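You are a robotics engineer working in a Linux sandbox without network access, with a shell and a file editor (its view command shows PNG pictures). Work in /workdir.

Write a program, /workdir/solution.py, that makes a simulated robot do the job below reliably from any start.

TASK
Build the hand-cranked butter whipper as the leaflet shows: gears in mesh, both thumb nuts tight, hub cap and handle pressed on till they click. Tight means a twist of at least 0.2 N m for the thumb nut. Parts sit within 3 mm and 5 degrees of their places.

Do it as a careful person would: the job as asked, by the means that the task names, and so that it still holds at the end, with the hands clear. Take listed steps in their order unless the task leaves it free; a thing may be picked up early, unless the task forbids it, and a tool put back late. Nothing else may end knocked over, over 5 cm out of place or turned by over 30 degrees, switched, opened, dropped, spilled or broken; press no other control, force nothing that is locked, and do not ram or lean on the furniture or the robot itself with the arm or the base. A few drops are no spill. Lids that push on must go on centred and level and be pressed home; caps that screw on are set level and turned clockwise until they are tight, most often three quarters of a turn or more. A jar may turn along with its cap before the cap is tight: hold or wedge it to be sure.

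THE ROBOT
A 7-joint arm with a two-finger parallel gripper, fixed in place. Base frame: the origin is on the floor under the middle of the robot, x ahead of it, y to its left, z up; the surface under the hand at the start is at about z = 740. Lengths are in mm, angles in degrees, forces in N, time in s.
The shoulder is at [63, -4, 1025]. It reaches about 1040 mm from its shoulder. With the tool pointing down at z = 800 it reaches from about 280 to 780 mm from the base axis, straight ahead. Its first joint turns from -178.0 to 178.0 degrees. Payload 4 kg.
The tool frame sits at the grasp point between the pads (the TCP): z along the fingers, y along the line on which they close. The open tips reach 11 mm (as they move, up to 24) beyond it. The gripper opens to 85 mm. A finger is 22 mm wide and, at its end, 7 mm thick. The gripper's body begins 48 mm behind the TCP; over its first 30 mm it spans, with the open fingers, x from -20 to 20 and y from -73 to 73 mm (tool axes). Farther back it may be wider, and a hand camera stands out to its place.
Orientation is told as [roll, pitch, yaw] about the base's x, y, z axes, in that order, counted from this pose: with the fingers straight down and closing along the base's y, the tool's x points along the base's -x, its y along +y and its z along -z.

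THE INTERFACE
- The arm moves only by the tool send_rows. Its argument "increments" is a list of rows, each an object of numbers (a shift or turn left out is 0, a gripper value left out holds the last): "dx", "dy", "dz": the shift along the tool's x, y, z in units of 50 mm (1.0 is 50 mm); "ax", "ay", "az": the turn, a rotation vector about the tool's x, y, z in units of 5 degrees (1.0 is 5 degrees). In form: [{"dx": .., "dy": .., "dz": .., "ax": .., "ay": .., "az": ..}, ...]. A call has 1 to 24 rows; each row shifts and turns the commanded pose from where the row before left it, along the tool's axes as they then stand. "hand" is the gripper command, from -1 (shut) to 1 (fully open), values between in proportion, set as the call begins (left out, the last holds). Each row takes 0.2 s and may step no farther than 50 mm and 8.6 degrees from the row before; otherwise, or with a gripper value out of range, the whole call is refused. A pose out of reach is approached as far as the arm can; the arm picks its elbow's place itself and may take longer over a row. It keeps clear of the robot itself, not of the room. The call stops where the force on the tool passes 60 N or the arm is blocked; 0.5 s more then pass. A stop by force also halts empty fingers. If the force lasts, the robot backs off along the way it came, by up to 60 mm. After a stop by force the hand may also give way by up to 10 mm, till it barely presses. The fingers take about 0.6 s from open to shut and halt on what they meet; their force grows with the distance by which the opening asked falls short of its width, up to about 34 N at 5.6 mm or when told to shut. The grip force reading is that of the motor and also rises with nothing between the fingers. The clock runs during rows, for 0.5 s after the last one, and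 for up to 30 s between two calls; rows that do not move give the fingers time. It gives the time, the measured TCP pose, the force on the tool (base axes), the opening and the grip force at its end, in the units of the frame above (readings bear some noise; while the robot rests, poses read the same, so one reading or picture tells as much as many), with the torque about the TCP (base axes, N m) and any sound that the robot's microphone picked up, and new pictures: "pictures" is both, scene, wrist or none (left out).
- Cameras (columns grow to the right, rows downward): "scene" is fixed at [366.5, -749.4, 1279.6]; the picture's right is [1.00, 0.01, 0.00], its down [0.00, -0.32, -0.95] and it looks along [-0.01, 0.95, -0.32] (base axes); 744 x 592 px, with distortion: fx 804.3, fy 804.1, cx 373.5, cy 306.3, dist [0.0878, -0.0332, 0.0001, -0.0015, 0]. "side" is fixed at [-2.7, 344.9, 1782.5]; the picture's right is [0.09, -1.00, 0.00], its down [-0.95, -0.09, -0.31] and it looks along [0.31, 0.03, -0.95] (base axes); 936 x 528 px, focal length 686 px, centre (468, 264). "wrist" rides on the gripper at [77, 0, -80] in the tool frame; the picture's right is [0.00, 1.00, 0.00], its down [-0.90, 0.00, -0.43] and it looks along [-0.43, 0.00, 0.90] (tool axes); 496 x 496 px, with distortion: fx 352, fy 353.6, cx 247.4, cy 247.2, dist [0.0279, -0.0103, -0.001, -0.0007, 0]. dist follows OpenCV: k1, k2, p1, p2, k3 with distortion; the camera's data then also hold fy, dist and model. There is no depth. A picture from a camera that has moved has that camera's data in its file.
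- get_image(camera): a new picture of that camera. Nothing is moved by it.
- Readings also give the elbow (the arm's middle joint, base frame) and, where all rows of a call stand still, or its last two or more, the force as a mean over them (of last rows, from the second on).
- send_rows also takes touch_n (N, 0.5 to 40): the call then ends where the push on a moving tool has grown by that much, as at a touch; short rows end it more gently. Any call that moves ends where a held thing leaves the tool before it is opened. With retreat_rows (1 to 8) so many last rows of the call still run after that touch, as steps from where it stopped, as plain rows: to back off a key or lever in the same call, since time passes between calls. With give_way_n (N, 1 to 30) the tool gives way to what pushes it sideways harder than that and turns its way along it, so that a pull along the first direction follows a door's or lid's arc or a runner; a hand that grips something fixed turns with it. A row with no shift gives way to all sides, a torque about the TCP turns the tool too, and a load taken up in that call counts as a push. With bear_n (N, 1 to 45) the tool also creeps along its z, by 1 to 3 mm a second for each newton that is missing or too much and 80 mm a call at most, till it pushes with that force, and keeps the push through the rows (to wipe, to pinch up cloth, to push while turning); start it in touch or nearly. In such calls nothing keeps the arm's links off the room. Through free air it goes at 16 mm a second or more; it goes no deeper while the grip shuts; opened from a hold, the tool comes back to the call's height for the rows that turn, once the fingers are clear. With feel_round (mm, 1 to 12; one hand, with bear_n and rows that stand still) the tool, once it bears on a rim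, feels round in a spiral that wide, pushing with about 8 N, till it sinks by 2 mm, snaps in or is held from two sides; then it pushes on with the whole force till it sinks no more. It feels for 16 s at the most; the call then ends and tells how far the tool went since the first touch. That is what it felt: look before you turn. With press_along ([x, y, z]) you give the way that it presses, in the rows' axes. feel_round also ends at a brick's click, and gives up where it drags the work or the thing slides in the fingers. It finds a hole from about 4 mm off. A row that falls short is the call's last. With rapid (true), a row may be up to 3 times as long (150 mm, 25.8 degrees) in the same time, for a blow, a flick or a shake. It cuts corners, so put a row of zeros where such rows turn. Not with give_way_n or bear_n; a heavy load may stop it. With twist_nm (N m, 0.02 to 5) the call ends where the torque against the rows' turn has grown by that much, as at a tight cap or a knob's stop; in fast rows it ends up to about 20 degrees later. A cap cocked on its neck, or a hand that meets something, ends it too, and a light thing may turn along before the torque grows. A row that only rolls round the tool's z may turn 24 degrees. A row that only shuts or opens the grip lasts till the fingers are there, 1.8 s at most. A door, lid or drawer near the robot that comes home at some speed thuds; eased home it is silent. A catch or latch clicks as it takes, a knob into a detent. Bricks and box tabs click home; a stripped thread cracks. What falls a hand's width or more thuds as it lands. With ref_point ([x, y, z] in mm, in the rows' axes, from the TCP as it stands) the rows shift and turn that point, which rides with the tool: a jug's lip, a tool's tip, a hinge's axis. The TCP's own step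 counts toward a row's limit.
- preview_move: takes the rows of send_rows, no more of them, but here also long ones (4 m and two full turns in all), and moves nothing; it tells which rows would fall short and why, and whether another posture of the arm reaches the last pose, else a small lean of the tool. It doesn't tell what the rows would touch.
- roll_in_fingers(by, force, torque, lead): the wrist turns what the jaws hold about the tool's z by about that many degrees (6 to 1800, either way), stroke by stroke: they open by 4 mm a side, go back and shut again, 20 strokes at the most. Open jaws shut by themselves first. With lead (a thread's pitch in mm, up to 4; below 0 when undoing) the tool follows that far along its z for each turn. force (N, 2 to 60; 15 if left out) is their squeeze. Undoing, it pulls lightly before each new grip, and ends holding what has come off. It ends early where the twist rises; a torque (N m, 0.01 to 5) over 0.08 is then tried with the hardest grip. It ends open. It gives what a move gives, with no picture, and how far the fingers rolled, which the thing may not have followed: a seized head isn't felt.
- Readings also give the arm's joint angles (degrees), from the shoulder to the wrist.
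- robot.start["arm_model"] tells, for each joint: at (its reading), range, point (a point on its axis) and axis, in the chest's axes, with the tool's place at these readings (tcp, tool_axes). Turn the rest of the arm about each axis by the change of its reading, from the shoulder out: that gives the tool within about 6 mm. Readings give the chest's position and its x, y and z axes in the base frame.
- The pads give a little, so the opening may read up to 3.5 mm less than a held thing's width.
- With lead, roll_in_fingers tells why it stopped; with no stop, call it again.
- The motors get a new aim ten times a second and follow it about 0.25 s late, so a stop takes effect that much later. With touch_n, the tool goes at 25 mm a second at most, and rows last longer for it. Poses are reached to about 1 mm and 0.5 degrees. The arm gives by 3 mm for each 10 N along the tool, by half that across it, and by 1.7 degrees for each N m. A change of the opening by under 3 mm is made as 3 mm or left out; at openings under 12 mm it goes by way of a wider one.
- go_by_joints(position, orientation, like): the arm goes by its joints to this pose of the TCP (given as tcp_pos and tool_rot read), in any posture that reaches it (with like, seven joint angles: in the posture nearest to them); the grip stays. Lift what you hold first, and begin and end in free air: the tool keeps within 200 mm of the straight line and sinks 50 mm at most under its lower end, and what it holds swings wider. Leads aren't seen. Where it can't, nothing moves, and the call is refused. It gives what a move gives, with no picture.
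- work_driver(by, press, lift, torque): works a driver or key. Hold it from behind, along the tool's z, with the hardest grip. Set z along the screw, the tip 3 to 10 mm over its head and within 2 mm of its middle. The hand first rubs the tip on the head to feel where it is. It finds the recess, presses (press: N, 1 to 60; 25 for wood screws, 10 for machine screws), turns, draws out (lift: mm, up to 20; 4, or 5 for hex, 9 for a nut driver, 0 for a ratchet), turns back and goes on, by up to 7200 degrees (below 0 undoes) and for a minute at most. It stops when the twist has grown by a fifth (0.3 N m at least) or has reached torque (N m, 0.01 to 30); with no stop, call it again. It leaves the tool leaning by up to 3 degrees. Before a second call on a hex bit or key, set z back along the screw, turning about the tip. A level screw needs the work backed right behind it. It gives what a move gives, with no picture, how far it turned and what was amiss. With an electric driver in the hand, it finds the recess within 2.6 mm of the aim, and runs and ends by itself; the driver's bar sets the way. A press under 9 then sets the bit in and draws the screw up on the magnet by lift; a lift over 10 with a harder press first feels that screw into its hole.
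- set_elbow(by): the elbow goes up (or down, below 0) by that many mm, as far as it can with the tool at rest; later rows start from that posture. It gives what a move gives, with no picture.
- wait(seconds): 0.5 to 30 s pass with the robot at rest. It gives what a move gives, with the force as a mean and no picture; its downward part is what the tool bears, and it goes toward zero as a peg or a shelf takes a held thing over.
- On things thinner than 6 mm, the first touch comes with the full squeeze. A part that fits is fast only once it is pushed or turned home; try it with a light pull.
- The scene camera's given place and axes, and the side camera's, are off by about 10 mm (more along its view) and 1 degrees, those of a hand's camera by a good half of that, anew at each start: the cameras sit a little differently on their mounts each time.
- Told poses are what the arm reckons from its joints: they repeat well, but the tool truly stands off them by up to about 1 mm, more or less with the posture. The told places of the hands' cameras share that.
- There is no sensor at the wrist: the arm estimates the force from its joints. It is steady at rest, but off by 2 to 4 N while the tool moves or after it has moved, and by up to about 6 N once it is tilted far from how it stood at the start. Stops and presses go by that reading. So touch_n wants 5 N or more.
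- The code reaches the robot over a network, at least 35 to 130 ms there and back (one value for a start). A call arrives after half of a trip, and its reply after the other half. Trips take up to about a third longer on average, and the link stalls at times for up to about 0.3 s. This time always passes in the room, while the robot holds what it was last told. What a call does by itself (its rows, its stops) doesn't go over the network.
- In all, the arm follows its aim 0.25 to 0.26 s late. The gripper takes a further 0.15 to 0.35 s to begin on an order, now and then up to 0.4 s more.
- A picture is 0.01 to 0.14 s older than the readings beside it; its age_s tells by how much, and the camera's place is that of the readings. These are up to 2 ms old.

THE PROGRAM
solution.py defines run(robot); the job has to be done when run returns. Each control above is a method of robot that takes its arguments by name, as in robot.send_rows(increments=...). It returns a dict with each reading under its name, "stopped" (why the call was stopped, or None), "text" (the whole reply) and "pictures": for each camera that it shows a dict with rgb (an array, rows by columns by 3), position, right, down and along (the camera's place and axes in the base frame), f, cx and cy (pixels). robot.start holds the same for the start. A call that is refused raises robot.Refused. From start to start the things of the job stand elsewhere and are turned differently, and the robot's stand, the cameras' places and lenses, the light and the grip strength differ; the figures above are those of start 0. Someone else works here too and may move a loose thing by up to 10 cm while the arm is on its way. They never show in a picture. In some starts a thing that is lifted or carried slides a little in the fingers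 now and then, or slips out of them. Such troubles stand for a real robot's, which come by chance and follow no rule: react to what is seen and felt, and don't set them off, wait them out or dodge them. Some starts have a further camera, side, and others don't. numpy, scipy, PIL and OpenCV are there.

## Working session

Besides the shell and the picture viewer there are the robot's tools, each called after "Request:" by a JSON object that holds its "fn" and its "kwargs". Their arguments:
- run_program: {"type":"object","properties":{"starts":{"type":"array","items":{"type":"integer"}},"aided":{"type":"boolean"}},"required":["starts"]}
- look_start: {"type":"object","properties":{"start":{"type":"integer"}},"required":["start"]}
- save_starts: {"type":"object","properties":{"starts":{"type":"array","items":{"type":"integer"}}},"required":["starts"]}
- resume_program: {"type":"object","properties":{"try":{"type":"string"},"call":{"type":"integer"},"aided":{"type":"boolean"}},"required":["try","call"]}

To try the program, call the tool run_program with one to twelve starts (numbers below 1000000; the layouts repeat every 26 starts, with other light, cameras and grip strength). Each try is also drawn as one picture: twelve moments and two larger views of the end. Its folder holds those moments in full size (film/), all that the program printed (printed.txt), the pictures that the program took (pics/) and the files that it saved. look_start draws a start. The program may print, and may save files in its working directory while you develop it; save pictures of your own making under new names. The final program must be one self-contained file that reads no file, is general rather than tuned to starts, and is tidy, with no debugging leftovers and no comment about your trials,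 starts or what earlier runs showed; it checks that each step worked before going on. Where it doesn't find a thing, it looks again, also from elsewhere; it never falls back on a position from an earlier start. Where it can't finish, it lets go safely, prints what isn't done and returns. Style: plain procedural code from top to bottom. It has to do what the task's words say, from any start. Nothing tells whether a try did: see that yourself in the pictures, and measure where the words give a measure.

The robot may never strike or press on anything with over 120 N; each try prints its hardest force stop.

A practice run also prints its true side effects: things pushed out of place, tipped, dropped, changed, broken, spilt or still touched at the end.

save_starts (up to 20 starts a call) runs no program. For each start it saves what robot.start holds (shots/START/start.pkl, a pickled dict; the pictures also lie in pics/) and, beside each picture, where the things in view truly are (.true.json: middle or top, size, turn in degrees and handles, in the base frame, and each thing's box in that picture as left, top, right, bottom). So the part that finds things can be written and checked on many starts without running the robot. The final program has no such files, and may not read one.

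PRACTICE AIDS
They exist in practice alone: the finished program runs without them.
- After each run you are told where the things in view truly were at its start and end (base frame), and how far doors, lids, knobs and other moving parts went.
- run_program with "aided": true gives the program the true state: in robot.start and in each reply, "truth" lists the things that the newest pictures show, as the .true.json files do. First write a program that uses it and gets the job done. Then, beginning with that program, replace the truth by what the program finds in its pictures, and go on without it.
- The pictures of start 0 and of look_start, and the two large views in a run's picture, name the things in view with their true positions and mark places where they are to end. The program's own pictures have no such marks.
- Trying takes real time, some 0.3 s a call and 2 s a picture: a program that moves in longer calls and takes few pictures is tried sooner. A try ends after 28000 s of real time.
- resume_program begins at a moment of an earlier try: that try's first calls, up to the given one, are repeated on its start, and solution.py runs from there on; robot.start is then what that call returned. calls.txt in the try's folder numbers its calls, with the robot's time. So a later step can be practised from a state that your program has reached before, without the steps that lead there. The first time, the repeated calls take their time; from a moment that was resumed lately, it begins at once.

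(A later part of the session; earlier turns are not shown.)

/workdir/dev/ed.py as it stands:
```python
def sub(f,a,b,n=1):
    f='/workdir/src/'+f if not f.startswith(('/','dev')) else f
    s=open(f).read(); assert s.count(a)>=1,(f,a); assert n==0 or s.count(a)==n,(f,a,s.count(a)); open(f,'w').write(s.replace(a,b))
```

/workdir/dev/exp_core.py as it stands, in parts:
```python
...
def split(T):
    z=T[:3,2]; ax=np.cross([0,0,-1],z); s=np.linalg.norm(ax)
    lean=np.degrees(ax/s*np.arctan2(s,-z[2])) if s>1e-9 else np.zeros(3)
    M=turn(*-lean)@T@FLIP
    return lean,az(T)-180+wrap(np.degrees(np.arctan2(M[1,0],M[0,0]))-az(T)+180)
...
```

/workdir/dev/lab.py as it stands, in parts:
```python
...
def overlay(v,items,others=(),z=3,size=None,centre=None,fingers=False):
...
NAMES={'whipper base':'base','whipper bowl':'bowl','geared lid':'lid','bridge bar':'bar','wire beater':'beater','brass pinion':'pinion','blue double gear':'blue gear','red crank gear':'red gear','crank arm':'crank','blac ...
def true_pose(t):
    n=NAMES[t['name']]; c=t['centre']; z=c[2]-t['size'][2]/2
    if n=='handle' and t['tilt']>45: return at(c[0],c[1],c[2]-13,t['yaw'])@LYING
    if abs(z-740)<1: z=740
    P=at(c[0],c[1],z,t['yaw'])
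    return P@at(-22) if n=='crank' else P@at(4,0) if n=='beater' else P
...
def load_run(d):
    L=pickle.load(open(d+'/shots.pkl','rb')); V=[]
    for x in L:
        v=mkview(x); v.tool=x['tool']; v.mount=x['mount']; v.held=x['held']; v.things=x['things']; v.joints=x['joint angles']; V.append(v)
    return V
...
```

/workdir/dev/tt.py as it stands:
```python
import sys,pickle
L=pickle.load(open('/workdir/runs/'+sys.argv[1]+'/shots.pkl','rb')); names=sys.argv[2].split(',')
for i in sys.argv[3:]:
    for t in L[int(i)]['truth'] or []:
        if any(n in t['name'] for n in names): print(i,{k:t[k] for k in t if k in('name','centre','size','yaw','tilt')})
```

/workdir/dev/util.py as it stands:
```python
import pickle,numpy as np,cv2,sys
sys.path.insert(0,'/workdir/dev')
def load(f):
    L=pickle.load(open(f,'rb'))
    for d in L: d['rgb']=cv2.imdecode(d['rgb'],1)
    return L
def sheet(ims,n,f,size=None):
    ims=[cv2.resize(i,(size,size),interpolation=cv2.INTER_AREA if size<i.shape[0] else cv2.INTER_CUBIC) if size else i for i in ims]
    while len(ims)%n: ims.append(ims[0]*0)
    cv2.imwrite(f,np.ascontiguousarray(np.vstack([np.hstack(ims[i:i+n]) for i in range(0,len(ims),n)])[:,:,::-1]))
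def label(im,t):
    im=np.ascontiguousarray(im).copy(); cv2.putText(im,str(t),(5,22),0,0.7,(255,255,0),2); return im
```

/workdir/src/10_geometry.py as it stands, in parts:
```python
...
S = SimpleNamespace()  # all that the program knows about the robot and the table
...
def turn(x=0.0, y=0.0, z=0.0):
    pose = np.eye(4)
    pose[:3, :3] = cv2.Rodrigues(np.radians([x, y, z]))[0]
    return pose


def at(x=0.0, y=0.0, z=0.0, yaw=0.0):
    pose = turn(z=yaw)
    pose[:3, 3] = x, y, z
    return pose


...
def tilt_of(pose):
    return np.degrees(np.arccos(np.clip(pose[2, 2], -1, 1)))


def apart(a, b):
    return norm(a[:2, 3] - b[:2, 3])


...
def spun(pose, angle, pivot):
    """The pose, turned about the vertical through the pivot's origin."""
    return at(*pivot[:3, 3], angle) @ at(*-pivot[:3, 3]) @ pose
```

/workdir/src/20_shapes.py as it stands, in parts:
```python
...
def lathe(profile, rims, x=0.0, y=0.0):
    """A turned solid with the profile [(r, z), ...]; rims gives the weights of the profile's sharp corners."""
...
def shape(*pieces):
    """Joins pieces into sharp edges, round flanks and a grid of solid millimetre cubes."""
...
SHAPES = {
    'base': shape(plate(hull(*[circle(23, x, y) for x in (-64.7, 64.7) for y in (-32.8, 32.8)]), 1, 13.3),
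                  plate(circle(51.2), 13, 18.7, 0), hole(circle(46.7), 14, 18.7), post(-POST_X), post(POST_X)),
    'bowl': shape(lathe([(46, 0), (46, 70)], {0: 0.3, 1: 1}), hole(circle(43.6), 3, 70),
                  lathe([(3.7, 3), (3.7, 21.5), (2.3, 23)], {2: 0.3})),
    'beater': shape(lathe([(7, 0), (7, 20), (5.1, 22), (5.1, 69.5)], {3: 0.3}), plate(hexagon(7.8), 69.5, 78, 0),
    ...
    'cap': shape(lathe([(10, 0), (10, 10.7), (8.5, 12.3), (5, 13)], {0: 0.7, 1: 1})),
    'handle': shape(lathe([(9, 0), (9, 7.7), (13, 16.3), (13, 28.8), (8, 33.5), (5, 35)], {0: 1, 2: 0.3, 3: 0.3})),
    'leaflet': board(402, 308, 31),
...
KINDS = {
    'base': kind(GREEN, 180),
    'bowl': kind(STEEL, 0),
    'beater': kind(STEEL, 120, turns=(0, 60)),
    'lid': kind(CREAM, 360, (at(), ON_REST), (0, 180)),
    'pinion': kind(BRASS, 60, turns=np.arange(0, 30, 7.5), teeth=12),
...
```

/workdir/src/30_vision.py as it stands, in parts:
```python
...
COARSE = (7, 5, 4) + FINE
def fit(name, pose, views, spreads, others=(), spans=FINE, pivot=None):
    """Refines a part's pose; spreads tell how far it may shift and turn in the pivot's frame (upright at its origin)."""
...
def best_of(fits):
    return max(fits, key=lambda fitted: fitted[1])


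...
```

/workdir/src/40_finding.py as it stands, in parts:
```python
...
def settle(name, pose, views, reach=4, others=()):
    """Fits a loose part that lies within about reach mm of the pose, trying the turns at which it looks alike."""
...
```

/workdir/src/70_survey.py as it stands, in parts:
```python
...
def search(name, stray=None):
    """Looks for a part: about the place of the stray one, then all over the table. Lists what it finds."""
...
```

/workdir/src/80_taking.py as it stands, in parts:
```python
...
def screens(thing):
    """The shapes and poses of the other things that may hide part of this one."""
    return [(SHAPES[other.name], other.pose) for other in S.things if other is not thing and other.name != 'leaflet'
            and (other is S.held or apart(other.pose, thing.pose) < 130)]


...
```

View /workdir/tmp/a.jpg

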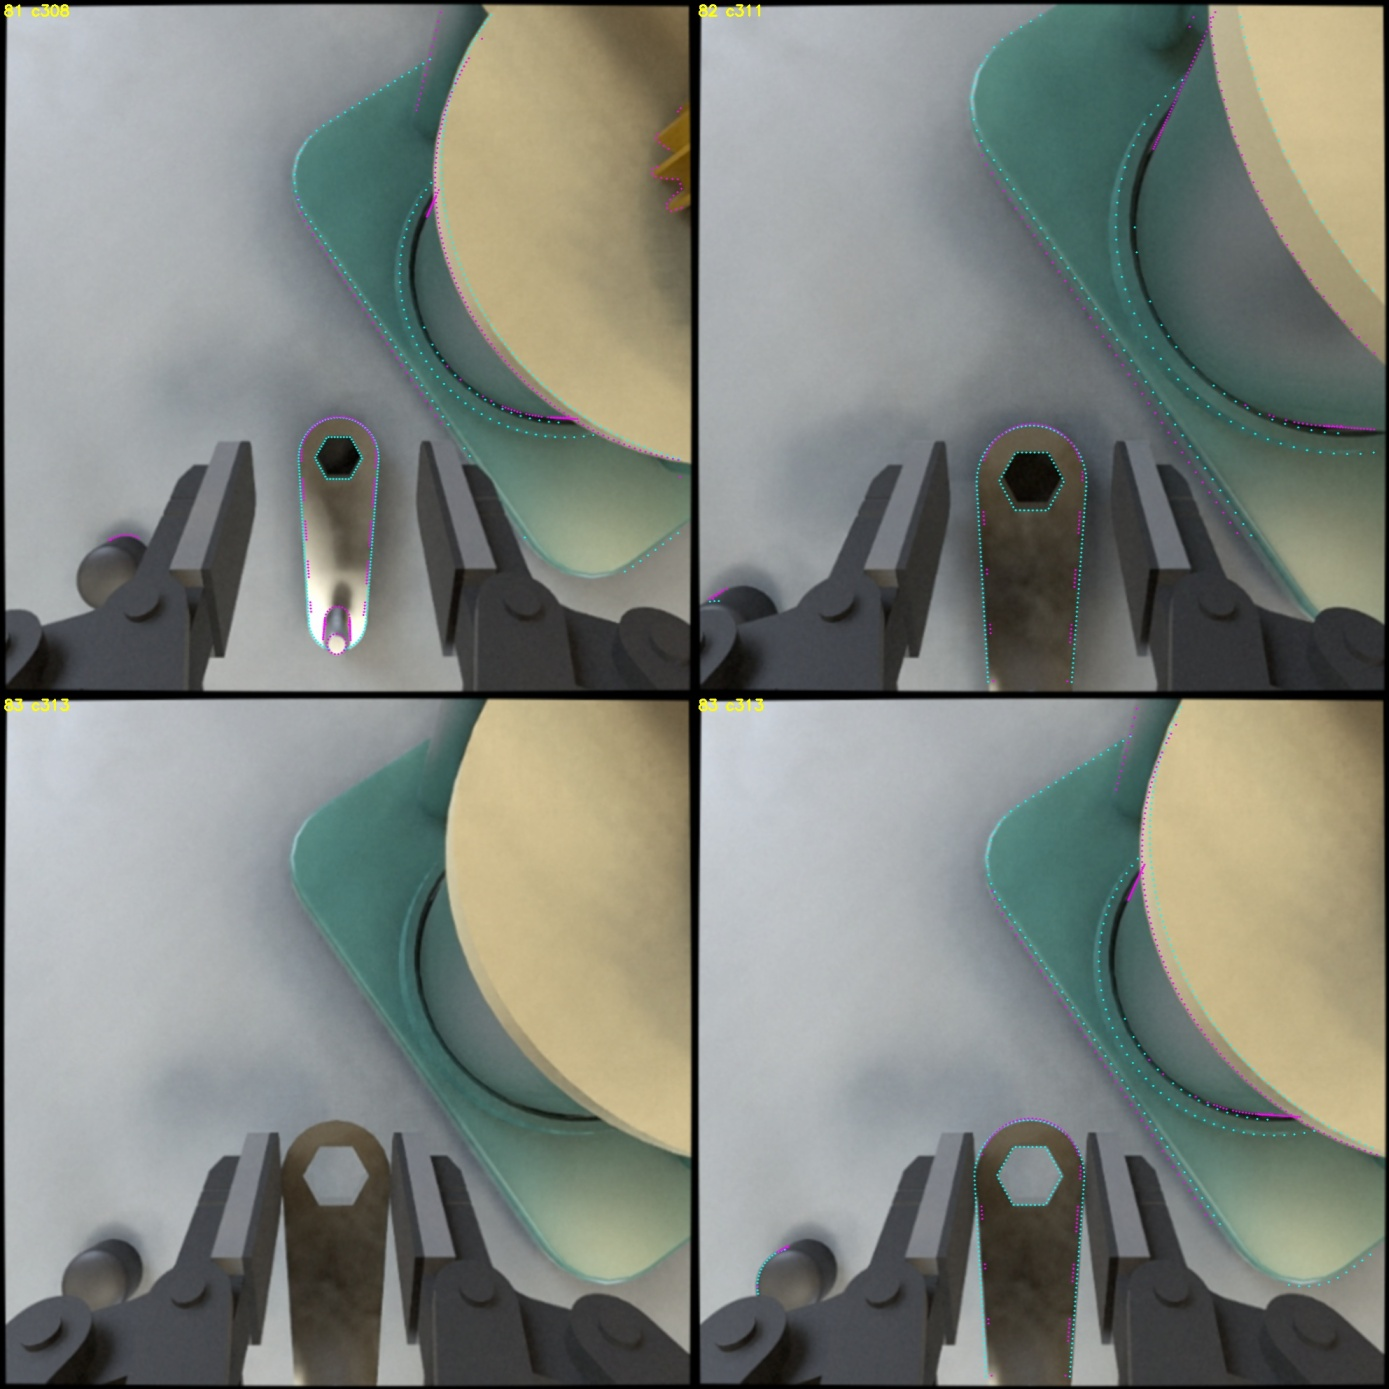

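```bash
cd /workdir && for r in 028_start0 030_start64 030_start74; do echo == $r; sed -n '/STEP 11/,$p' runs/$r/log.txt | cut -c1-170 | head -48; done; grep -h "slid?" runs/030*/log.txt | cut -c1-150
```

```text
== 028_start0
270 ==== STEP 11 crank clock 636.2
270 crank plan 23.82 [261.8 734.3 812.9] lean 24.0 rolls 73.13 -32.62
271   confirm crank 57 0.7 [-0.5  0.3  0.5] -0.24
274   around 58 left -0.4 0.74 [ 0.2 -0.2  0. ] [-0.7  0.7 -0.1]
276   grip 59 0.74 [ 0.2 -0.2 -0.1] [ 0.  -0.3  0.3] gap 28.1
278   grip 60 0.71 [ 0.1  0.  -0.1] [-0.   0.1  0. ] gap 28.1
278   whipper 0.7 [-0.2 -0. ] 0.02 free 0.75 [-0.3 -0.2] 0.23
278   off [ 0.4 -0.1 32.5] [ 0.1 -0.3 -0.1]
279   lowered 0 left 1.38 [0.3 0.7] [-1.2, -2.2, 7.7]
283   whipper 61 0.71 [-0.4 -0.1  0. ] 0.13
283   seated 0.69 [-0.9 -0.2  0.3] 0.02
283     settled lid 0.81 [-0.  0.] 0.03
283     settled crank 0.69 [-0.9 -0.3] 0.03
283     settled pinion 0.0 [0. 0.] 0.0
283     settled red gear 0.71 [0.  0.1] -0.74
283     settled blue gear 0.79 [ 0. -0.] 0.14
283 ==== STEP 12 cap clock 663.0
283 cap plan 13.41 [516.7 359.2 811.1] lean 0.0 rolls 6.81 -6.48
284   confirm cap 62 0.75 [-0.  -0.2 -0.2] 0.0
287   around 63 left -0.21 0.71 [-0.   0.2 -0.1] [-0.2  0.2  0.2]
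289   grip 64 0.66 [ 0.1 -0.1 -0. ] [-0.2 -0.1 -0. ] gap 19.9
290   grip 65 0.68 [ 0. -0. -0.] [-0.   0.1 -0. ] gap 19.9
290   whipper 0.66 [ 0.1 -0.1] -0.01 free 0.67 [ 0.2 -0.2] 0.02
290   off [-0.2  0.3 20.7] [ 0.1 -0.  -0. ]
291   lowered 0 left -0.56 [0.4 0.5] [-1.4, -1.2, 5.3]
294   whipper 66 0.73 [0.1 0.1 0. ] 0.13
294   seated 0.77 [ 0.3  0.6 -0.3] 0.0
294     settled lid 0.8 [-0.  0.] -0.13
294     settled cap 0.77 [0.3 0.6] 0.0
294     settled crank 0.61 [ 0. -0.] 0.31
294     settled pinion 0.0 [0. 0.] 0.0
294     settled red gear 0.78 [0.  0.1] 0.06
294     settled blue gear 0.81 [-0. -0.] -0.15
297   press -0.4 [ 0.7  0.9 -0.7] [-0.5, -1.4, 7.6]
298    heard snap
298   press -0.4 [ 0.7  0.8 -1.1] [-0.8, -1.9, 12.8]
300 ==== STEP 13 handle clock 695.1
300 handle plan 48.88 [496.1 491.3 819.5] lean 28.43 rolls -146.4 1.1
302   confirm handle 68 0.54 [ 0.  -0.4 -0. ] -0.56
305   around 69 left -0.83 0.54 [0.1 0.2 0.1] [-0.2 -0.7  0.2]
307   grip 70 0.54 [-0.  -0.2  0. ] [-0.  -0.6  0.2] gap 25.2
308   grip 71 0.51 [-0.2 -0.   0. ] [-0.  -0.2 -0. ] gap 25.2
308   whipper 0.45 [ 0.1 -0.1] 0.02 free 0.52 [ 0.1 -0.5] -0.14
308   off [-1.3 -0.1 27.6] [0.1 0.1 0. ]
309   lowered 0 left -1.34 [-0.5  0.9] [-0.2, -3.5, 9.1]
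313   whipper 72 0.66 [ 0.1 -0.   0. ] -0.13
313   seated 0.47 [-1.  -0.2  0.3] 0.0
313     settled lid 0.81 [ 0. -0.] 0.07
== 030_start64
281 ==== STEP 11 crank clock 689.6
281 crank plan 19.43 [363.6 266.3 811.2] lean 8.0 rolls -100.65 42.45
282   confirm crank 82 0.41 [ 0.5 -0.5  0.6] -0.08
285   around 83 left -1.04 0.72 [ 0.3 -0.   0.4] [ 0.9 -0.4 -0.5]
287   grip 84 0.76 [-0.2  0.   0.2] [-0.1 -0.4 -0.3] gap 28.0
289   grip 85 0.77 [-0.1  0.   0.1] [-0.  -0.1  0. ] gap 28.0
289   whipper 0.64 [-0.  -0.1] 0.04 free 0.67 [-0.1 -0.3] 0.14
289   off [ 0.7 -1.7 32.7] [-0.3 -0.1 -0.1]
290   lowered 0 left 0.67 [ 0.2 -0.1] [0.2, 0.3, -0.1]
294   whipper 86 0.72 [-0.3  0.   0. ] 0.05
294   seated 0.62 [-0.4  0.3  0.3] -0.62
294 ==== STEP 12 cap clock 721.6
294 cap plan 14.66 [400.6 103.  812.5] lean 8.0 rolls -1.36 2.52
295   confirm cap 87 0.73 [ 0.1 -1.  -0.3] 0.0
298   around 88 left -0.73 0.73 [-0.3  0.1 -0.1] [-0.   0.  -0.3]
300   grip 89 0.65 [ 0.1  0.1 -0. ] [-0.1 -0.1 -0. ] gap 19.5
301   grip 90 0.73 [ 0. -0. -0.] [-0. -0.  0.] gap 19.5
301   whipper 0.57 [-0.1 -0.1] 0.01 free 0.64 [-0.2 -0.6] 0.04
301   off [-0.1  0.5 20.3] [-0.   0.1  0. ]
302   lowered 0 left -0.22 [0.1 0.3] [-0.7, 0.0, 0.1]
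305   whipper 91 0.72 [0.6 0.  0. ] -0.06
305   seated 0.78 [ 0.9  0.9 -0.2] 0.0
308   press [ 0.6 -0.2 -0.4] [0.2, -1.1, 6.2]
309    heard snap
309   press [ 0.8 -0.2 -1.3] [-0.6, -2.7, 10.7]
312   whipper 92 0.69 [-0.   0.3  0. ] 0.05
312   seated 0.77 [-0.5  0.1 -0.4] 0.0
312 ==== STEP 13 handle clock 757.6
312 handle plan 42.69 [356.8  11.5 819.6] lean 32.83 rolls -15.1 -118.4
314    REACH out of reach, approached as far as the arm can: row 9 (row 9: joint 4 at its end (1 is at the shoulder); short by 27.0 mm and 0.0 degrees) [356.2, 11.1, 959.
314 TROUBLE handle a pose was out of reach
318   whipper 93 0.73 [-0.6 -0.4  0. ] -0.03
318 handle plan 42.65 [356.8  11.5 819.6] lean 32.83 rolls -15.1 -118.53
320    REACH out of reach, approached as far as the arm can: row 9 (row 9: joint 4 at its end (1 is at the shoulder); short by 26.0 mm and 0.0 degrees) [357.1, 11.4, 957.
320 TROUBLE handle a pose was out of reach
324   whipper 94 0.72 [0.1 0.2 0. ] 0.01
324 handle plan 42.67 [356.8  11.5 819.6] lean 32.83 rolls -15.1 -118.48
326    REACH out of reach, approached as far as the arm can: row 9 (row 9: joint 4 at its end (1 is at the shoulder); short by 26.0 mm and 0.0 degrees) [356.6, 11.5, 957.
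326 TROUBLE handle a pose was out of reach
330   whipper 95 0.71 [-0.8 -0.9  0. ] 0.06
330 handle plan 42.6 [356.8  11.5 819.6] lean 32.83 rolls -15.1 -118.75
332    REACH out of reach, approached as far as the arm can: row 9 (row 9: joint 4 at its end (1 is at the shoulder); short by 25.0 mm and 0.0 degrees) [356.1, 11.2, 956.
332 TROUBLE handle a pose was out of reach
336   whipper 96 0.72 [0.9 0.7 0. ] -0.06
336 handle plan 42.66 [356.8  11.5 819.6] lean 32.83 rolls -15.1 -118.49
338    REACH out of reach, approached as far as the arm can: row 9 (row 9: joint 4 at its end (1 is at the shoulder); short by 26.0 mm and 0.0 degrees) [357.4, 11.3, 958.
338 TROUBLE handle a pose was out of reach
342   whipper 97 0.72 [ 0. -0.  0.] -0.0
== 030_start74
331 ==== STEP 11 crank clock 808.7
331 crank plan 13.58 [524.3 271.  811. ] lean 0.0 rolls 96.68 -17.13
332   confirm crank 95 0.8 [-1.1 -0.1  0.3] 0.0
335   around 96 left -0.63 0.73 [0.4 0.3 0.1] [ 1.3  0.7 -0.1]
337   grip 97 0.68 [ 0.4  0.5 -0. ] [-0.1 -0.1 -1.1] gap 28.1
338   grip 98 0.77 [ 0.1  0.  -0. ] [ 0.  -0.1  0. ] gap 28.1
338   whipper 0.71 [ 0. -0.] -0.02 free 0.71 [ 0. -0.] -0.06
338   off [-0.4 -0.2 34.1] [0.2 0.2 0.4]
339   lowered 0 left 0.89 [-0.4  0.1] [1.4, -1.6, 3.3]
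343   whipper 99 0.73 [-0.  -0.1  0. ] 0.05
343   seated 0.8 [-0.1  0.   0.4] -0.1
343 ==== STEP 12 cap clock 834.8
343 cap plan 15.07 [331.6 479.9 812.5] lean 8.0 rolls -19.51 -3.11
344   confirm cap 100 0.74 [-0.1 -0.1 -0.2] 0.0
347   around 101 left -0.2 0.69 [-0.1 -0.5 -0.1] [ 0.4 -0.2  0. ]
349   grip 102 0.78 [ 0.   0.5 -0. ] [ 0.1 -0.8  0. ] gap 19.3
350   slid? 0.66 0.77 [0.5 0.  1.4] [ 0.1 -1.1  0. ]
350   grip 103 0.77 [0.5 0.  1.4] [ 0.1 -1.1  0. ] gap 19.3
350   whipper 0.71 [0.  0.1] 0.0 free 0.72 [0.  0.3] -0.06
350   off [-0.9 -1.1 21.9] [-0.9  0.2  0.1]
351   lowered 0 left -0.96 [-0.   0.4] [1.2, -2.1, 4.6]
354   whipper 104 0.73 [ 0.1 -0.2  0. ] 0.01
354   seated 0.83 [ 0.1  0.1 -0.3] 0.0
357   press [ 0.1  0.2 -0.8] [1.5, -2.1, 6.0]
358   press [ 0.4  0.2 -1.2] [0.9, -3.8, 9.5]
359    heard snap
359   press [ 0.6  0.3 -1.3] [-0.5, -4.4, 15.4]
362   whipper 105 0.68 [0.2 0.3 0. ] 0.06
362   seated 0.76 [-1.1 -1.9  0.1] 0.0
362 ==== STEP 13 handle clock 870.2
362 handle plan 40.92 [397.5 465.8 819.6] lean 37.36 rolls -108.37 7.15
363   confirm handle 106 0.68 [-0.3 -0.3  0.2] 0.22
366   around 107 left 0.02 0.64 [ 0.1 -0.1  0. ] [ 0.3  0.5 -0. ]
368   slid? 0.56 0.73 [-0.1  0.5  1.7] [ 0.  -7.  -0.9]
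368   grip 108 0.73 [-0.1  0.5  1.7] [ 0.  -7.  -0.9] gap 25.2
370   grip 109 0.72 [-0.  0.  0.] [ 0.  0. -0.] gap 25.2
370   whipper 0.56 [-0.1  0.2] -0.04 free 0.59 [-0.1  0.6] -0.18
370   off [ 0.5  0.2 27.8] [ 0.   0.1 -0.3]
371   lowered 0 left 13.14 [-0.6  1.2] [1.2, -1.5, 1.1]
372   grip 110 0.69 [0.3 0.  0. ] [0.  0.1 0. ] gap 25.2
372   whipper 0.57 [-0.1  0.1] -0.04 free 0.59 [-0.3  0.3] -0.18
372   off [ 0.4  0.2 19.8] [-0.1  0.2  0.2]
373   lowered 1 left 6.94 [-0.7 -0.3] [0.8, -0.3, 1.8]
375   lowered 2 left 6.64 [-0.9  0.3] [1.1, -1.3, 0.8]
377   lowered 3 left 7.04 [-0.9 -0.1] [1.9, -0.5, 1.8]
379   lowered 4 left 6.94 [-0.6  0.3] [1.5, 1.5, 1.5]
381   lowered 5 left 7.14 [-1.3 -0.3] [1.0, -0.8, 3.1]
383   lowered 6 left 6.84 [-1.4 -0. ] [0.3, 0.7, 0.5]
26   slid? 0.53 0.53 [ 0.4 -0.6 -0.4] [ 0.1 -0.3 -0. ]
65   slid? 0.77 0.83 [-0.8  0.   2.2] [-0.  -0.2  0.1]
97   slid? 0.71 0.73 [ 0.6 -0.2 -0.5] [-0.2 -1.   0. ]
71   slid? 0.74 0.75 [-0.1  0.1  0.2] [ 0.   0.2 -0. ]
73   slid? 0.27 0.89 [ 1.6 -0.1  2.5] [0.1 1.  0. ]
128   slid? 0.63 0.63 [ 0.   0.1 -0.3] [-0.8 -0.1  0.1]
27   slid? 0.31 0.47 [-1.3  0.6 -1.4] [ 0.2 -0.3  0. ]
39   slid? 0.45 0.69 [-0.1  0.1 -4.8] [ 0.4 -0.2 -0.1]
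100   slid? 0.62 0.62 [ 0.2  0.5 -0.2] [ 0.1 -0.4 -0. ]
350   slid? 0.66 0.77 [0.5 0.  1.4] [ 0.1 -1.1  0. ]
368   slid? 0.56 0.73 [-0.1  0.5  1.7] [ 0.  -7.  -0.9]
398   slid? 0.59 0.74 [0.4 0.  0.4] [-0.   6.8  0.4]
532   slid? 0.55 0.66 [0.5 0.2 0.8] [-0.  5. -0.]
61   slid? 0.73 0.73 [ 0.5  0.  -0.6] [-0.1  0.2  0. ]
101   slid? 0.52 0.53 [ 0.4 -0.  -0.5] [0.1 0.7 0. ]
123   slid? 0.54 0.54 [-0.1 -0.5 -0.3] [ 0.  -0.5  0.5]
65   slid? 0.53 0.55 [ 0.5  0.2 -1. ] [-0.1  0.7 -1. ]
91   slid? 0.66 0.67 [ 0.3  0.  -0.6] [-0.1  0.5  0. ]
```

```bash
cd /workdir && python dev/tt.py 030_start74 handle 106 107 108 109 110 111 112 113 114; cat > tmp/h1.py <<'E'
exec(open('/workdir/dev/lab.py').read())
A=load_run('runs/030_start74'); ims=[]
for i in (107,108,109,110):
    v=A[i]; w=A[i+1]; S.mount=w.mount
    p=v.tool@w.held[1]
    ims.append(label(overlay(v,[('handle',p)],z=4,size=480),str(i)))
    print(i,tilt_of(p),180-tilt_of(v.tool))
sheet(ims,4,'tmp/a.jpg')
E
python tmp/h1.py; sed -n '/^383/,/^410/p' runs/030_start74/log.txt | cut -c1-150
```

```text
106 {'name': 'wooden crank handle', 'centre': [412.0, 474.0, 753.0], 'size': [26.0, 26.0, 35.0], 'yaw': -133.0, 'tilt': 90}
107 {'name': 'wooden crank handle', 'centre': [412.0, 474.0, 753.0], 'size': [26.0, 26.0, 35.0], 'yaw': -133.0, 'tilt': 90}
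108 {'name': 'wooden crank handle', 'centre': [412.0, 473.0, 788.0], 'size': [26.0, 26.0, 35.0], 'yaw': 33.0, 'tilt': 87}
109 {'name': 'wooden crank handle', 'centre': [330.0, 558.0, 932.0], 'size': [26.0, 26.0, 35.0], 'yaw': -136.0, 'tilt': 4}
110 {'name': 'wooden crank handle', 'centre': [330.0, 558.0, 924.0], 'size': [26.0, 26.0, 35.0], 'yaw': -136.0, 'tilt': 7}
111 {'name': 'wooden crank handle', 'centre': [414.0, 472.0, 778.0], 'size': [26.0, 26.0, 35.0], 'yaw': -135.0, 'tilt': 99}
112 {'name': 'wooden crank handle', 'centre': [415.0, 473.0, 753.0], 'size': [26.0, 26.0, 35.0], 'yaw': 138.0, 'tilt': 90}
113 {'name': 'wooden crank handle', 'centre': [415.0, 473.0, 753.0], 'size': [26.0, 26.0, 35.0], 'yaw': 138.0, 'tilt': 90}
114 {'name': 'wooden crank handle', 'centre': [415.0, 473.0, 753.0], 'size': [26.0, 26.0, 35.0], 'yaw': 138.0, 'tilt': 90}
107 90.0 37.297146993246116
108 83.44275903512097 37.28543948989477
109 0.11883012125183853 48.242726598619555
110 0.22871342998258723 48.250447501879876
383   lowered 6 left 6.84 [-1.4 -0. ] [0.3, 0.7, 0.5]
385   lowered 7 left 7.04 [-0.4  0.7] [0.2, 1.5, 1.2]
387   lowered 8 left 7.24 [-1.2 -0.2] [0.6, -1.1, 1.9]
389   lowered 9 left 7.14 [-0.4  0.3] [1.0, 0.2, 2.2]
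391   lowered 10 left 7.44 [-0.3  0.7] [1.3, 1.1, 1.1]
393   lowered 11 left 7.24 [-1.  -0.2] [2.5, -0.1, 1.9]
395   lowered 12 left 7.24 [0.4 0.5] [0.6, 1.2, 1.7]
395 TROUBLE handle it does not go on
398   slid? 0.59 0.74 [0.4 0.  0.4] [-0.   6.8  0.4]
398   grip 111 0.74 [0.4 0.  0.4] [-0.   6.8  0.4] gap 25.2
402   whipper 112 0.57 [-0.1 -0.4  0. ] 0.17
402 handle plan 40.89 [397.5 465.1 819.8] lean 37.36 rolls -109.03 7.14
403   confirm handle 113 0.72 [ 2.4 -0.1  0.2] 1.75
406   around 114 left -0.85 0.65 [-0.   0.2  0. ] [ 1.3 -0.2 -0.6]
408   grip 115 0.67 [-0.2  0.5  0.1] [ 0.  -0.8 -0. ] gap 25.2
410   grip 116 0.7 [ 0.  -0.   0.1] [-0.  -0.1 -0. ] gap 25.2
```

View /workdir/tmp/a.jpg

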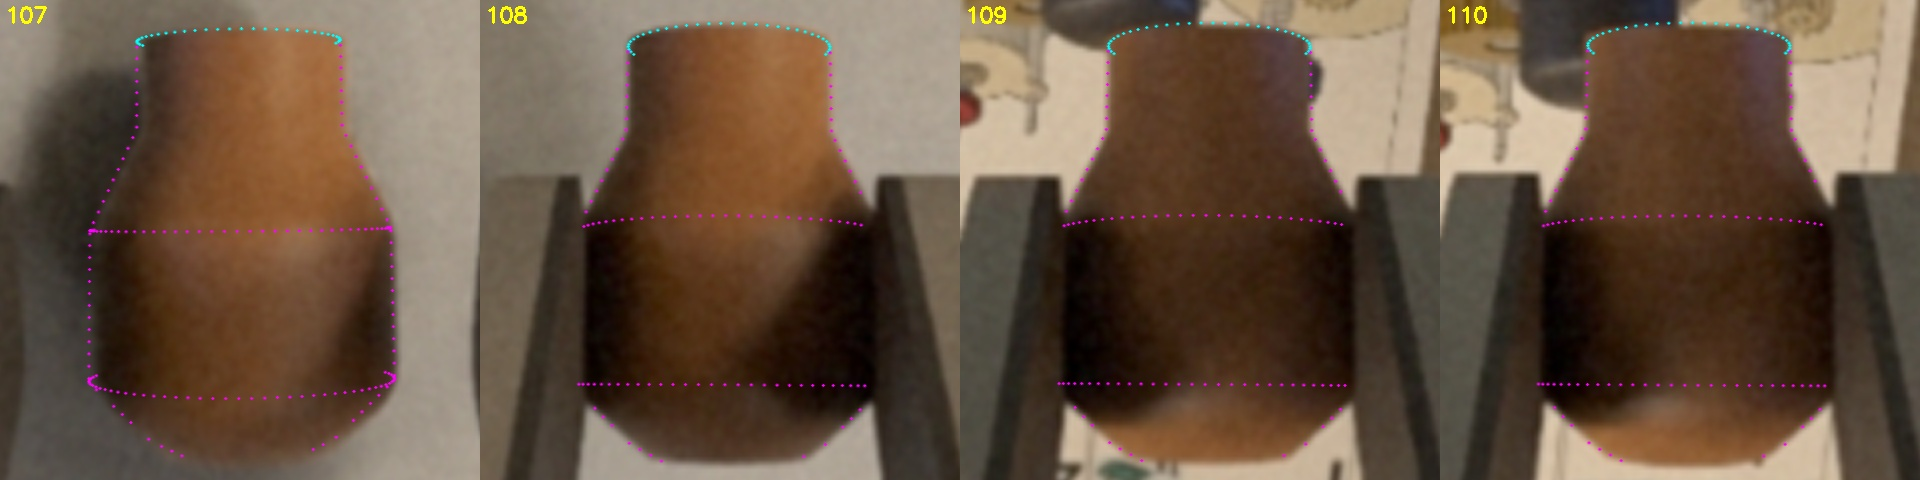

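```bash
cd /workdir && cat > tmp/h2.py <<'E'
exec(open('/workdir/dev/lab.py').read())
from scipy.optimize import minimize
D=[]
for r,ids in (('030_start74',(106,107,113,114)),('028_start0',(68,69))):
    A=load_run('runs/'+r)
    for i in ids:
        v=A[i]; w=A[i+1]; p=[p for n,p,b in w.things if n=='handle'][0]
        if w.held: p=v.tool@w.held[1]
        D.append((v,w.mount,p))
H=[]
for r,ids in (('030_start74',(108,109,110,111,115,116)),('028_start0',(70,71))):
    A=load_run('runs/'+r)
    for i in ids:
        v=A[i]; w=A[i+1]
        if not w.held: w=v
        t=[t for t in v.truth if 'handle' in t['name']][0]
        H.append((v,w.mount,v.tool@w.held[1],t))
def setp(x): SHAPES['handle']=shape(lathe([(x[0],0),(x[0],x[1]),(13,x[2]),(13,x[3]),(x[4],x[5]),(x[6],35)],{0:1,2:.3,3:.3,4:x[7] if len(x)>7 else .01}))
def score(x):
    setp(x); s=[]
    for v,m,p in D:
        S.mount=m; s.append(fit('handle',p,[v],[1,1,.3,0,0,2])[1])
    return np.mean(s)
x=np.array([9,7.7,16.3,28.8,8,33.5,5.]); best=score(x); print(best)
for step in (1,.5,.25):
  for rep in range(2):
    for k in range(7):
        for d in (step,-step):
            y=x.copy(); y[k]+=d*(0.3 if k==0 else 1)
            if y[5]>34.9: continue
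            s=score(y)
            if s>best: best,x=s,y
  print(best,x)
setp(x); ims=[]
for v,m,p,t in H:
    S.mount=m; pivot=v.tool@at(z=15); pivot=p@at(z=22)@inv(at(*p[:3,3]))@at(*p[:3,3]); 
    pv=np.eye(4); pv[:3,:3]=v.tool[:3,:3]; pv[:3,3]=(p@at(z=22))[:3,3]
    R=[fit('handle',pv@turn(y=a)@inv(pv)@p,[v],[2,.5,2,1,5,1],(),COARSE,pv) for a in (0,-6,6)]
    print([ (round(tilt_of(q),1),round(s,2)) for q,s in R],t['tilt'],t['centre'],(best_of(R)[0]@at(z=17.5))[:3,3])
    ims.append(overlay(v,[('handle',best_of(R)[0])],z=4,size=480))
sheet(ims[:4],4,'tmp/a.jpg')
E
python tmp/h2.py
```

```text
0.6263728924989536
0.6567745051010213 [ 9.   7.7 16.3 28.8  9.  33.5  5. ]
0.6711597068070301 [ 8.85  7.7  16.3  29.3   9.   33.5   5.5 ]
0.6711597068070301 [ 8.85  7.7  16.3  29.3   9.   33.5   5.5 ]
[(np.float64(85.6), np.float64(0.74)), (np.float64(82.8), np.float64(0.69)), (np.float64(87.8), np.float64(0.73))] 87 [412.0, 473.0, 788.0] [412.05 472.53 788.51]
[(np.float64(3.0), np.float64(0.71)), (np.float64(0.1), np.float64(0.65)), (np.float64(4.7), np.float64(0.72))] 4 [330.0, 558.0, 932.0] [330.29 556.95 932.34]
[(np.float64(4.3), np.float64(0.7)), (np.float64(2.7), np.float64(0.66)), (np.float64(5.9), np.float64(0.73))] 7 [330.0, 558.0, 924.0] [330.03 557.   924.23]
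[(np.float64(97.9), np.float64(0.71)), (np.float64(92.1), np.float64(0.49)), (np.float64(99.5), np.float64(0.75))] 99 [414.0, 472.0, 778.0] [414.6  471.25 779.14]
[(np.float64(90.3), np.float64(0.76)), (np.float64(87.5), np.float64(0.71)), (np.float64(91.3), np.float64(0.75))] 90 [416.0, 473.0, 788.0] [416.47 472.12 789.04]
[(np.float64(0.6), np.float64(0.77)), (np.float64(0.8), np.float64(0.75)), (np.float64(1.7), np.float64(0.75))] 1 [330.0, 556.0, 932.0] [329.74 555.67 931.72]
[(np.float64(85.2), np.float64(0.66)), (np.float64(83.9), np.float64(0.66)), (np.float64(90.8), np.float64(0.64))] 90 [503.0, 481.0, 789.0] [503.66 480.08 788.53]
[(np.float64(3.7), np.float64(0.59)), (np.float64(5.1), np.float64(0.59)), (np.float64(0.3), np.float64(0.54))] 1 [257.0, 489.0, 935.0] [257.28 489.11 934.86]
```

```bash
cd /workdir && python - <<'E'
exec(open('dev/ed.py').read())
sub('20_shapes.py',"""lathe([(9, 0), (9, 7.7), (13, 16.3), (13, 28.8), (8, 33.5), (5, 35)], {0: 1, 2: 0.3, 3: 0.3})""","""lathe([(8.9, 0), (8.9, 7.7), (13, 16.3), (13, 29.3), (9, 33.5), (5.5, 35)],
                          {0: 1, 2: 0.3, 3: 0.3})""")
E
cat > tmp/c1.py <<'E'
exec(open('/workdir/dev/lab.py').read())
import re
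def conf(run):
    A=load_run(run)
    for l in open(run+'/log.txt'):
        m=re.match(r'\d+\s+confirm (.+?) (\d+) ([\d.]+)',l)
        if m: yield A,m[1],int(m[2]),float(m[3])
def setup(A,name,i):
    v=A[i]; S.mount=v.mount; S.calibrated=True; S.held=None
    S.things=[SimpleNamespace(name=n,pose=p,built=b) for n,p,b in v.things]
    c=[t for t in S.things if t.name==name and not t.built]; t=min(c,key=lambda t:apart(t.pose,v.tool))
    T=[true_pose(x) for x in v.truth if NAMES.get(x['name'])==name]
    return v,t,min(T,key=lambda p:apart(p,t.pose)) if T else None
if __name__=='__main__':
  ims=[]
  for run in sys.argv[1:]:
    for A,name,i,sh in conf(run):
        if name not in ('pinion','blue gear','red gear'): continue
        v,t,P=setup(A,name,i)
        q,s=settle(name,t.pose,[v],4,screens(t))
        b=fit(name+' blur',t.pose,[v],[4,4,.4,0,0,4],screens(t),np.geomspace(8,2.5,4))[0]
        q2,s2=best_of(fit(name,spun(t.pose,a,t.pose),[v],[2,2,.4,0,0,4],screens(t),COARSE) for a in KINDS[name].turns)
        print(run[-2:],name,i,sh,'prior',(t.pose-P)[:2,3],'blur',(b-P)[:2,3],'now',round(s,2),(q-P)[:2,3],'direct',round(s2,2),(q2-P)[:2,3])
        if sh<.4 and len(ims)<8 and i<45: ims+=[overlay(v,[(name+' blur',b)],z=3,size=480),overlay(v,[(name,q2)],z=3,size=480)]
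  sheet(ims,4,'tmp/a.jpg')
E
python tmp/c1.py runs/030_start{73,74,76,77,63,64}
```

```text
73 pinion 34 0.01 prior [42.1   7.74] blur [42.12  7.89] now 0.01 [42.35  7.54] direct 0.01 [42.24  7.64]
73 pinion 39 0.93 prior [-0.99 -1.35] blur [-1.2  -0.81] now 0.93 [-1.46 -0.85] direct 0.93 [-1.46 -0.85]
73 blue gear 44 0.84 prior [-0.27 -1.37] blur [ 0.3  -1.13] now 0.84 [-0.77 -0.95] direct 0.83 [-0.88 -1.01]
73 red gear 49 0.83 prior [-0.58 -0.85] blur [0.49 0.15] now 0.83 [-0.84 -0.67] direct 0.83 [-0.89 -0.7 ]
74 pinion 34 0.87 prior [ 0.61 -0.67] blur [ 0.34 -0.72] now 0.87 [ 0.19 -0.86] direct 0.88 [ 0.19 -0.86]
74 blue gear 39 0.34 prior [ 1.37 -0.93] blur [ 2.72 -0.51] now 0.34 [2.8  0.69] direct 0.83 [ 0.8  -1.08]
74 blue gear 44 0.84 prior [ 0.95 -0.66] blur [ 1.75 -0.32] now 0.84 [ 1.04 -0.94] direct 0.84 [ 1.01 -0.97]
74 red gear 49 0.82 prior [ 1.19 -0.11] blur [2.09 0.51] now 0.82 [ 1.02 -0.31] direct 0.82 [ 0.99 -0.35]
76 pinion 34 0.85 prior [-0.11  0.89] blur [0.09 0.98] now 0.85 [0.15 0.86] direct 0.85 [0.15 0.86]
76 blue gear 39 0.76 prior [ 0.14 -0.17] blur [1.71 0.32] now 0.76 [ 0.46 -0.06] direct 0.76 [ 0.38 -0.11]
76 red gear 44 0.35 prior [-0.42 -0.63] blur [0.82 1.18] now 0.35 [0.25 0.87] direct 0.67 [-0.58 -0.26]
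76 red gear 49 0.37 prior [-0.5  -0.21] blur [1.42 1.27] now 0.37 [0.5  1.02] direct 0.69 [-0.44 -0.02]
77 pinion 64 0.85 prior [ 0.37 -0.29] blur [-0.08 -0.19] now 0.85 [-0.13 -0.26] direct 0.85 [-0.13 -0.29]
77 blue gear 69 0.31 prior [ 0.78 -0.35] blur [1.08 2.33] now 0.31 [1.03 2.39] direct 0.7 [ 0.32 -0.28]
77 blue gear 74 0.32 prior [ 0.61 -0.56] blur [0.99 2.13] now 0.32 [0.58 0.99] direct 0.71 [ 0.15 -0.21]
77 blue gear 79 0.32 prior [ 0.55 -0.55] blur [1.21 2.18] now 0.32 [0.77 1.  ] direct 0.71 [ 0.3  -0.29]
77 blue gear 84 0.31 prior [ 0.48 -0.43] blur [0.98 2.07] now 0.31 [0.87 2.62] direct 0.71 [ 0.18 -0.07]
77 blue gear 89 0.31 prior [ 0.61 -0.45] blur [1.24 2.11] now 0.31 [0.96 2.53] direct 0.71 [ 0.21 -0.16]
77 blue gear 94 0.32 prior [ 0.65 -0.42] blur [0.91 2.23] now 0.32 [0.5  1.15] direct 0.71 [ 0.08 -0.18]
63 pinion 34 0.91 prior [-0.45  1.2 ] blur [-0.33  1.65] now 0.91 [-0.28  1.4 ] direct 0.91 [-0.3   1.37]
63 blue gear 39 0.76 prior [-1.41  1.09] blur [-0.32  1.9 ] now 0.76 [-0.89  1.21] direct 0.76 [-1.    1.09]
63 red gear 44 0.78 prior [-0.44  1.63] blur [0.51 2.65] now 0.78 [-0.08  1.73] direct 0.77 [-0.12  1.66]
64 pinion 34 0.92 prior [0.43 0.25] blur [ 0.27 -0.06] now 0.92 [0.11 0.02] direct 0.92 [0.11 0.02]
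64 blue gear 39 0.78 prior [0.21 0.99] blur [0.86 1.74] now 0.78 [0.2  0.65] direct 0.78 [0.11 0.57]
64 red gear 44 0.8 prior [0.35 0.26] blur [1.32 1.05] now 0.8 [0.4  0.08] direct 0.8 [0.34 0.02]
```

View /workdir/tmp/a.jpg

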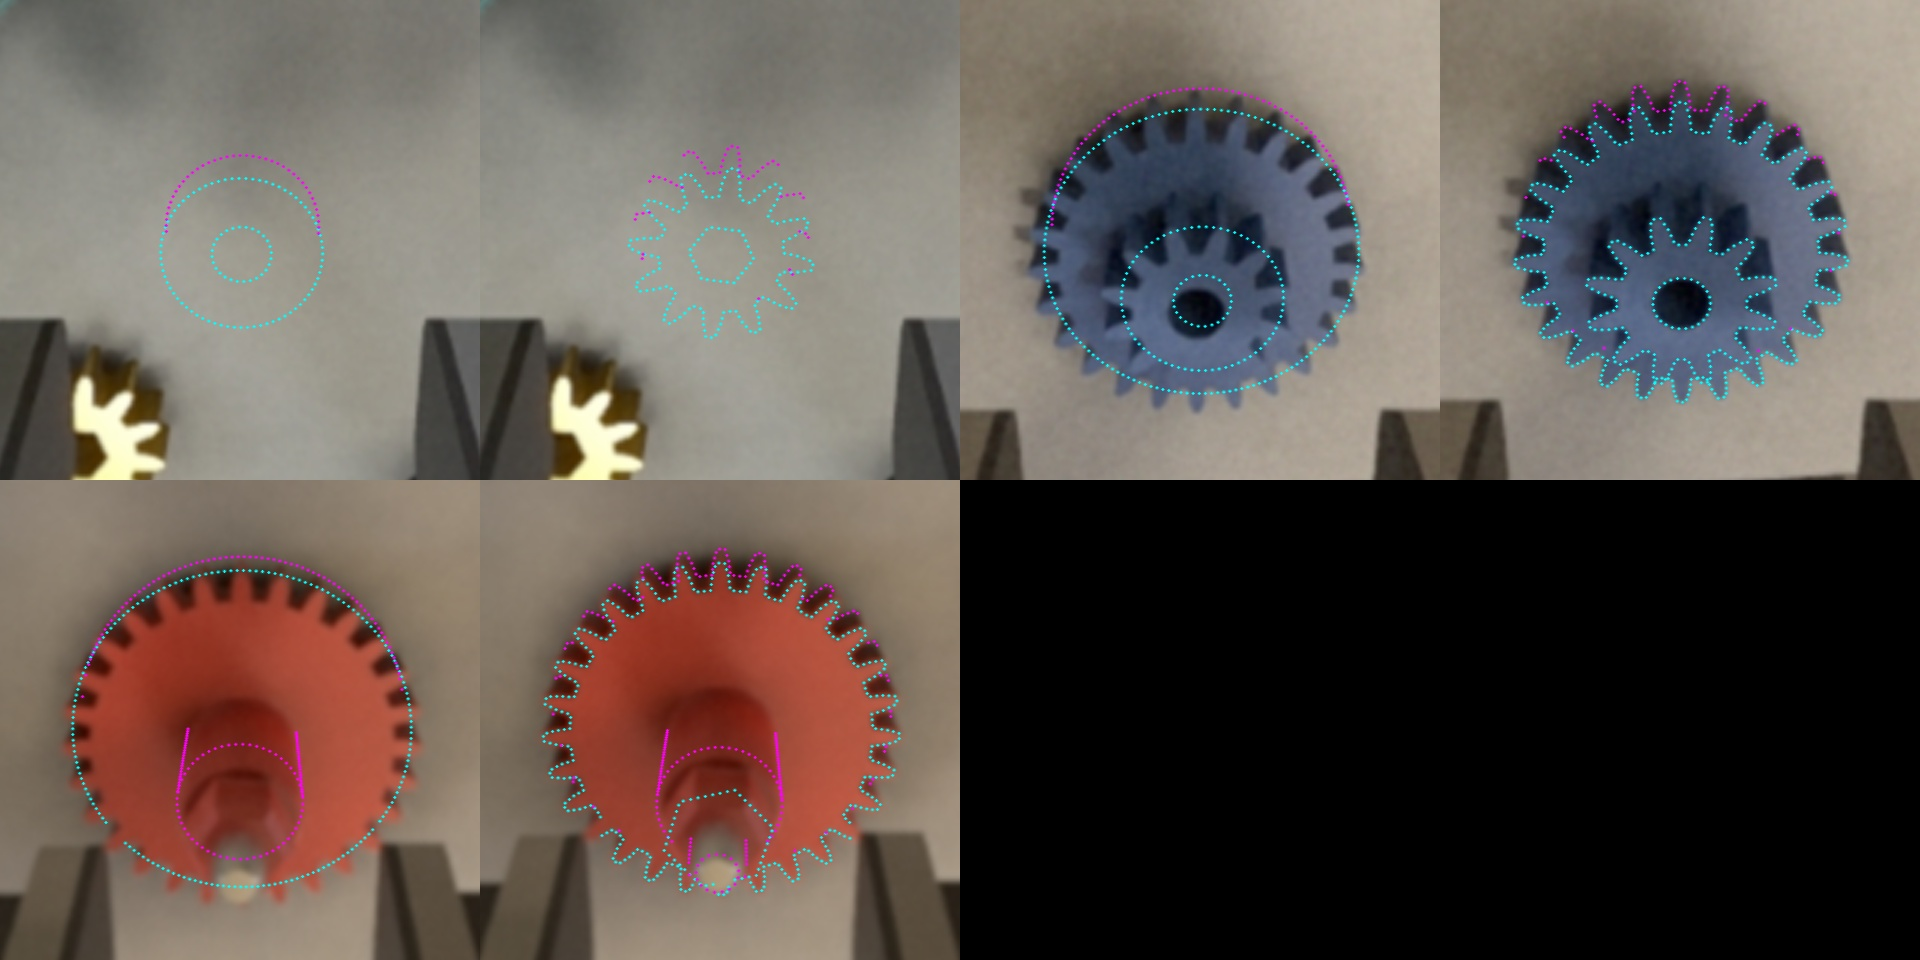

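```bash
cd /workdir && python - <<'E'
import re,glob,collections
for key in ('confirm','around','grip','seated'):
    D=collections.defaultdict(list)
    for f in glob.glob('runs/030*/log.txt')+['runs/028_start0/log.txt']:
        name=None
        for l in open(f):
            m=re.search(r'==== STEP \d+ (.+) clock',l)
            if m: name=m[1]
            m={'confirm':r'confirm .+? \d+ ([\d.]+) ','around':r'around \d+ left \S+ ([\d.]+)','grip':r'grip \d+ ([\d.]+)','seated':r'seated ([\d.]+)'}[key]
            m=re.search(m,l)
            if m: D[name].append(float(m[1]))
    print(key,{k:sorted(x for x in v if x>.15)[:3] for k,v in D.items()})
for f in glob.glob('runs/030*/log.txt'):
    name=None
    for l in open(f):
        m=re.search(r'==== STEP \d+ (.+) clock',l)
        if m: name=m[1]
        if re.search('lowered [1-9]',l) and name!='handle' or 'lowered 0' in l and float(l.split()[4])>2: print(f[-10:-8],name,l.strip()[:90])
E
```

```text
confirm {'bowl': [0.59, 0.62, 0.65], 'beater': [0.55, 0.57, 0.63], 'lid': [0.82, 0.83, 0.83], 'pinion': [0.85, 0.85, 0.87], 'blue gear': [0.31, 0.31, 0.31], 'red gear': [0.35, 0.37, 0.78], 'sleeve': [0.77, 0.8, 0.82], 'bar': [0.73, 0.74, 0.78], 'nut': [0.62, 0.68, 0.71], 'crank': [0.41, 0.7, 0.72], 'cap': [0.73, 0.74, 0.75], 'handle': [0.25, 0.54, 0.64]}
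around {'bowl': [0.46, 0.47, 0.5], 'beater': [0.52, 0.59, 0.61], 'lid': [0.78, 0.79, 0.79], 'pinion': [0.83, 0.86, 0.88], 'blue gear': [0.78, 0.79, 0.79], 'red gear': [0.69, 0.75, 0.76], 'sleeve': [0.71, 0.76, 0.79], 'bar': [0.63, 0.67, 0.71], 'nut': [0.54, 0.55, 0.6], 'crank': [0.69, 0.72, 0.73], 'cap': [0.69, 0.71, 0.73], 'handle': [0.54, 0.59, 0.62]}
grip {'bowl': [0.39, 0.44, 0.45], 'beater': [0.53, 0.54, 0.55], 'lid': [0.7, 0.72, 0.75], 'pinion': [0.66, 0.73, 0.73], 'blue gear': [0.71, 0.72, 0.72], 'red gear': [0.68, 0.69, 0.69], 'sleeve': [0.52, 0.6, 0.62], 'bar': [0.54, 0.54, 0.55], 'nut': [0.55, 0.55, 0.56], 'crank': [0.68, 0.71, 0.74], 'cap': [0.65, 0.66, 0.68], 'handle': [0.51, 0.54, 0.61]}
seated {'bowl': [0.73, 0.75, 0.78], 'beater': [0.6, 0.62, 0.64], 'lid': [0.82, 0.82, 0.83], 'pinion': [0.67, 0.72, 0.74], 'blue gear': [0.73, 0.74, 0.78], 'red gear': [0.71, 0.71, 0.75], 'sleeve': [0.71, 0.75, 0.75], 'bar': [0.67, 0.7, 0.72], 'nut': [0.68, 0.68, 0.71], 'crank': [0.62, 0.69, 0.8], 'cap': [0.76, 0.77, 0.77], 'handle': [0.47]}
76 nut 219   lowered 0 left 3.59 [-0.2  0.5] [-2.3, 0.2, 1.8]
76 nut 221   lowered 1 left 4.18 [0.2 0.5] [-2.3, -0.2, 2.1]
76 nut 223   lowered 2 left -0.22 [-1.   0.7] [-2.5, -1.2, 1.8]
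63 lid 51   lowered 0 left 14.69 [0.7 0.2] [1.7, -1.2, -0.6]
63 lid 53   lowered 1 left 2.69 [ 0.9 -0.1] [3.9, 0.0, -0.6]
63 lid 55   lowered 2 left 1.29 [1.  0.5] [3.5, -1.2, 0.4]
63 sleeve 99   lowered 0 left 28.83 [-0.9  0. ] [-0.2, 0.0, 0.7]
63 sleeve 101   lowered 1 left 29.33 [-0.7  0.2] [-0.5, -0.4, 0.2]
63 sleeve 103   lowered 2 left 0.13 [-1.   0.5] [-0.7, -1.8, 1.4]
73 lid 51   lowered 0 left 35.6 [0.  1.2] [-1.4, 0.5, 0.3]
73 lid 53   lowered 1 left 35.5 [0. 1.] [-0.9, 0.1, 0.6]
73 lid 55   lowered 2 left 0.6 [0.3 1.4] [-0.1, 1.4, 0.2]
73 bar 130   lowered 0 left 17.98 [-0.1  1.3] [1.5, 0.7, -0.1]
73 bar 132   lowered 1 left 1.08 [0.4 1.8] [2.2, 2.1, 0.5]
74 sleeve 102   lowered 0 left 42.45 [0.5 0.6] [1.1, -1.9, -0.1]
74 sleeve 104   lowered 1 left -0.09 [-0.   0.5] [-0.9, -1.4, 4.0]
74 sleeve 115   lowered 0 left 41.74 [0.  0.2] [1.3, -1.7, -0.2]
74 sleeve 117   lowered 1 left 41.79 [ 0.3 -0. ] [1.9, 0.0, -0.2]
74 sleeve 119   lowered 2 left -0.51 [0.5 0.6] [0.9, -0.4, 0.3]
74 handle 371   lowered 0 left 13.14 [-0.6  1.2] [1.2, -1.5, 1.1]
74 handle 411   lowered 0 left 13.26 [-0.6  0.4] [1.8, -0.5, -0.5]
74 handle 451   lowered 0 left 12.84 [-0.1  0.2] [1.1, -1.4, -0.5]
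74 handle 491   lowered 0 left 13.46 [-0.5  0.9] [2.5, -0.3, 1.0]
74 handle 531   lowered 0 left 12.64 [0.4 1.3] [0.5, 0.0, -0.5]
```

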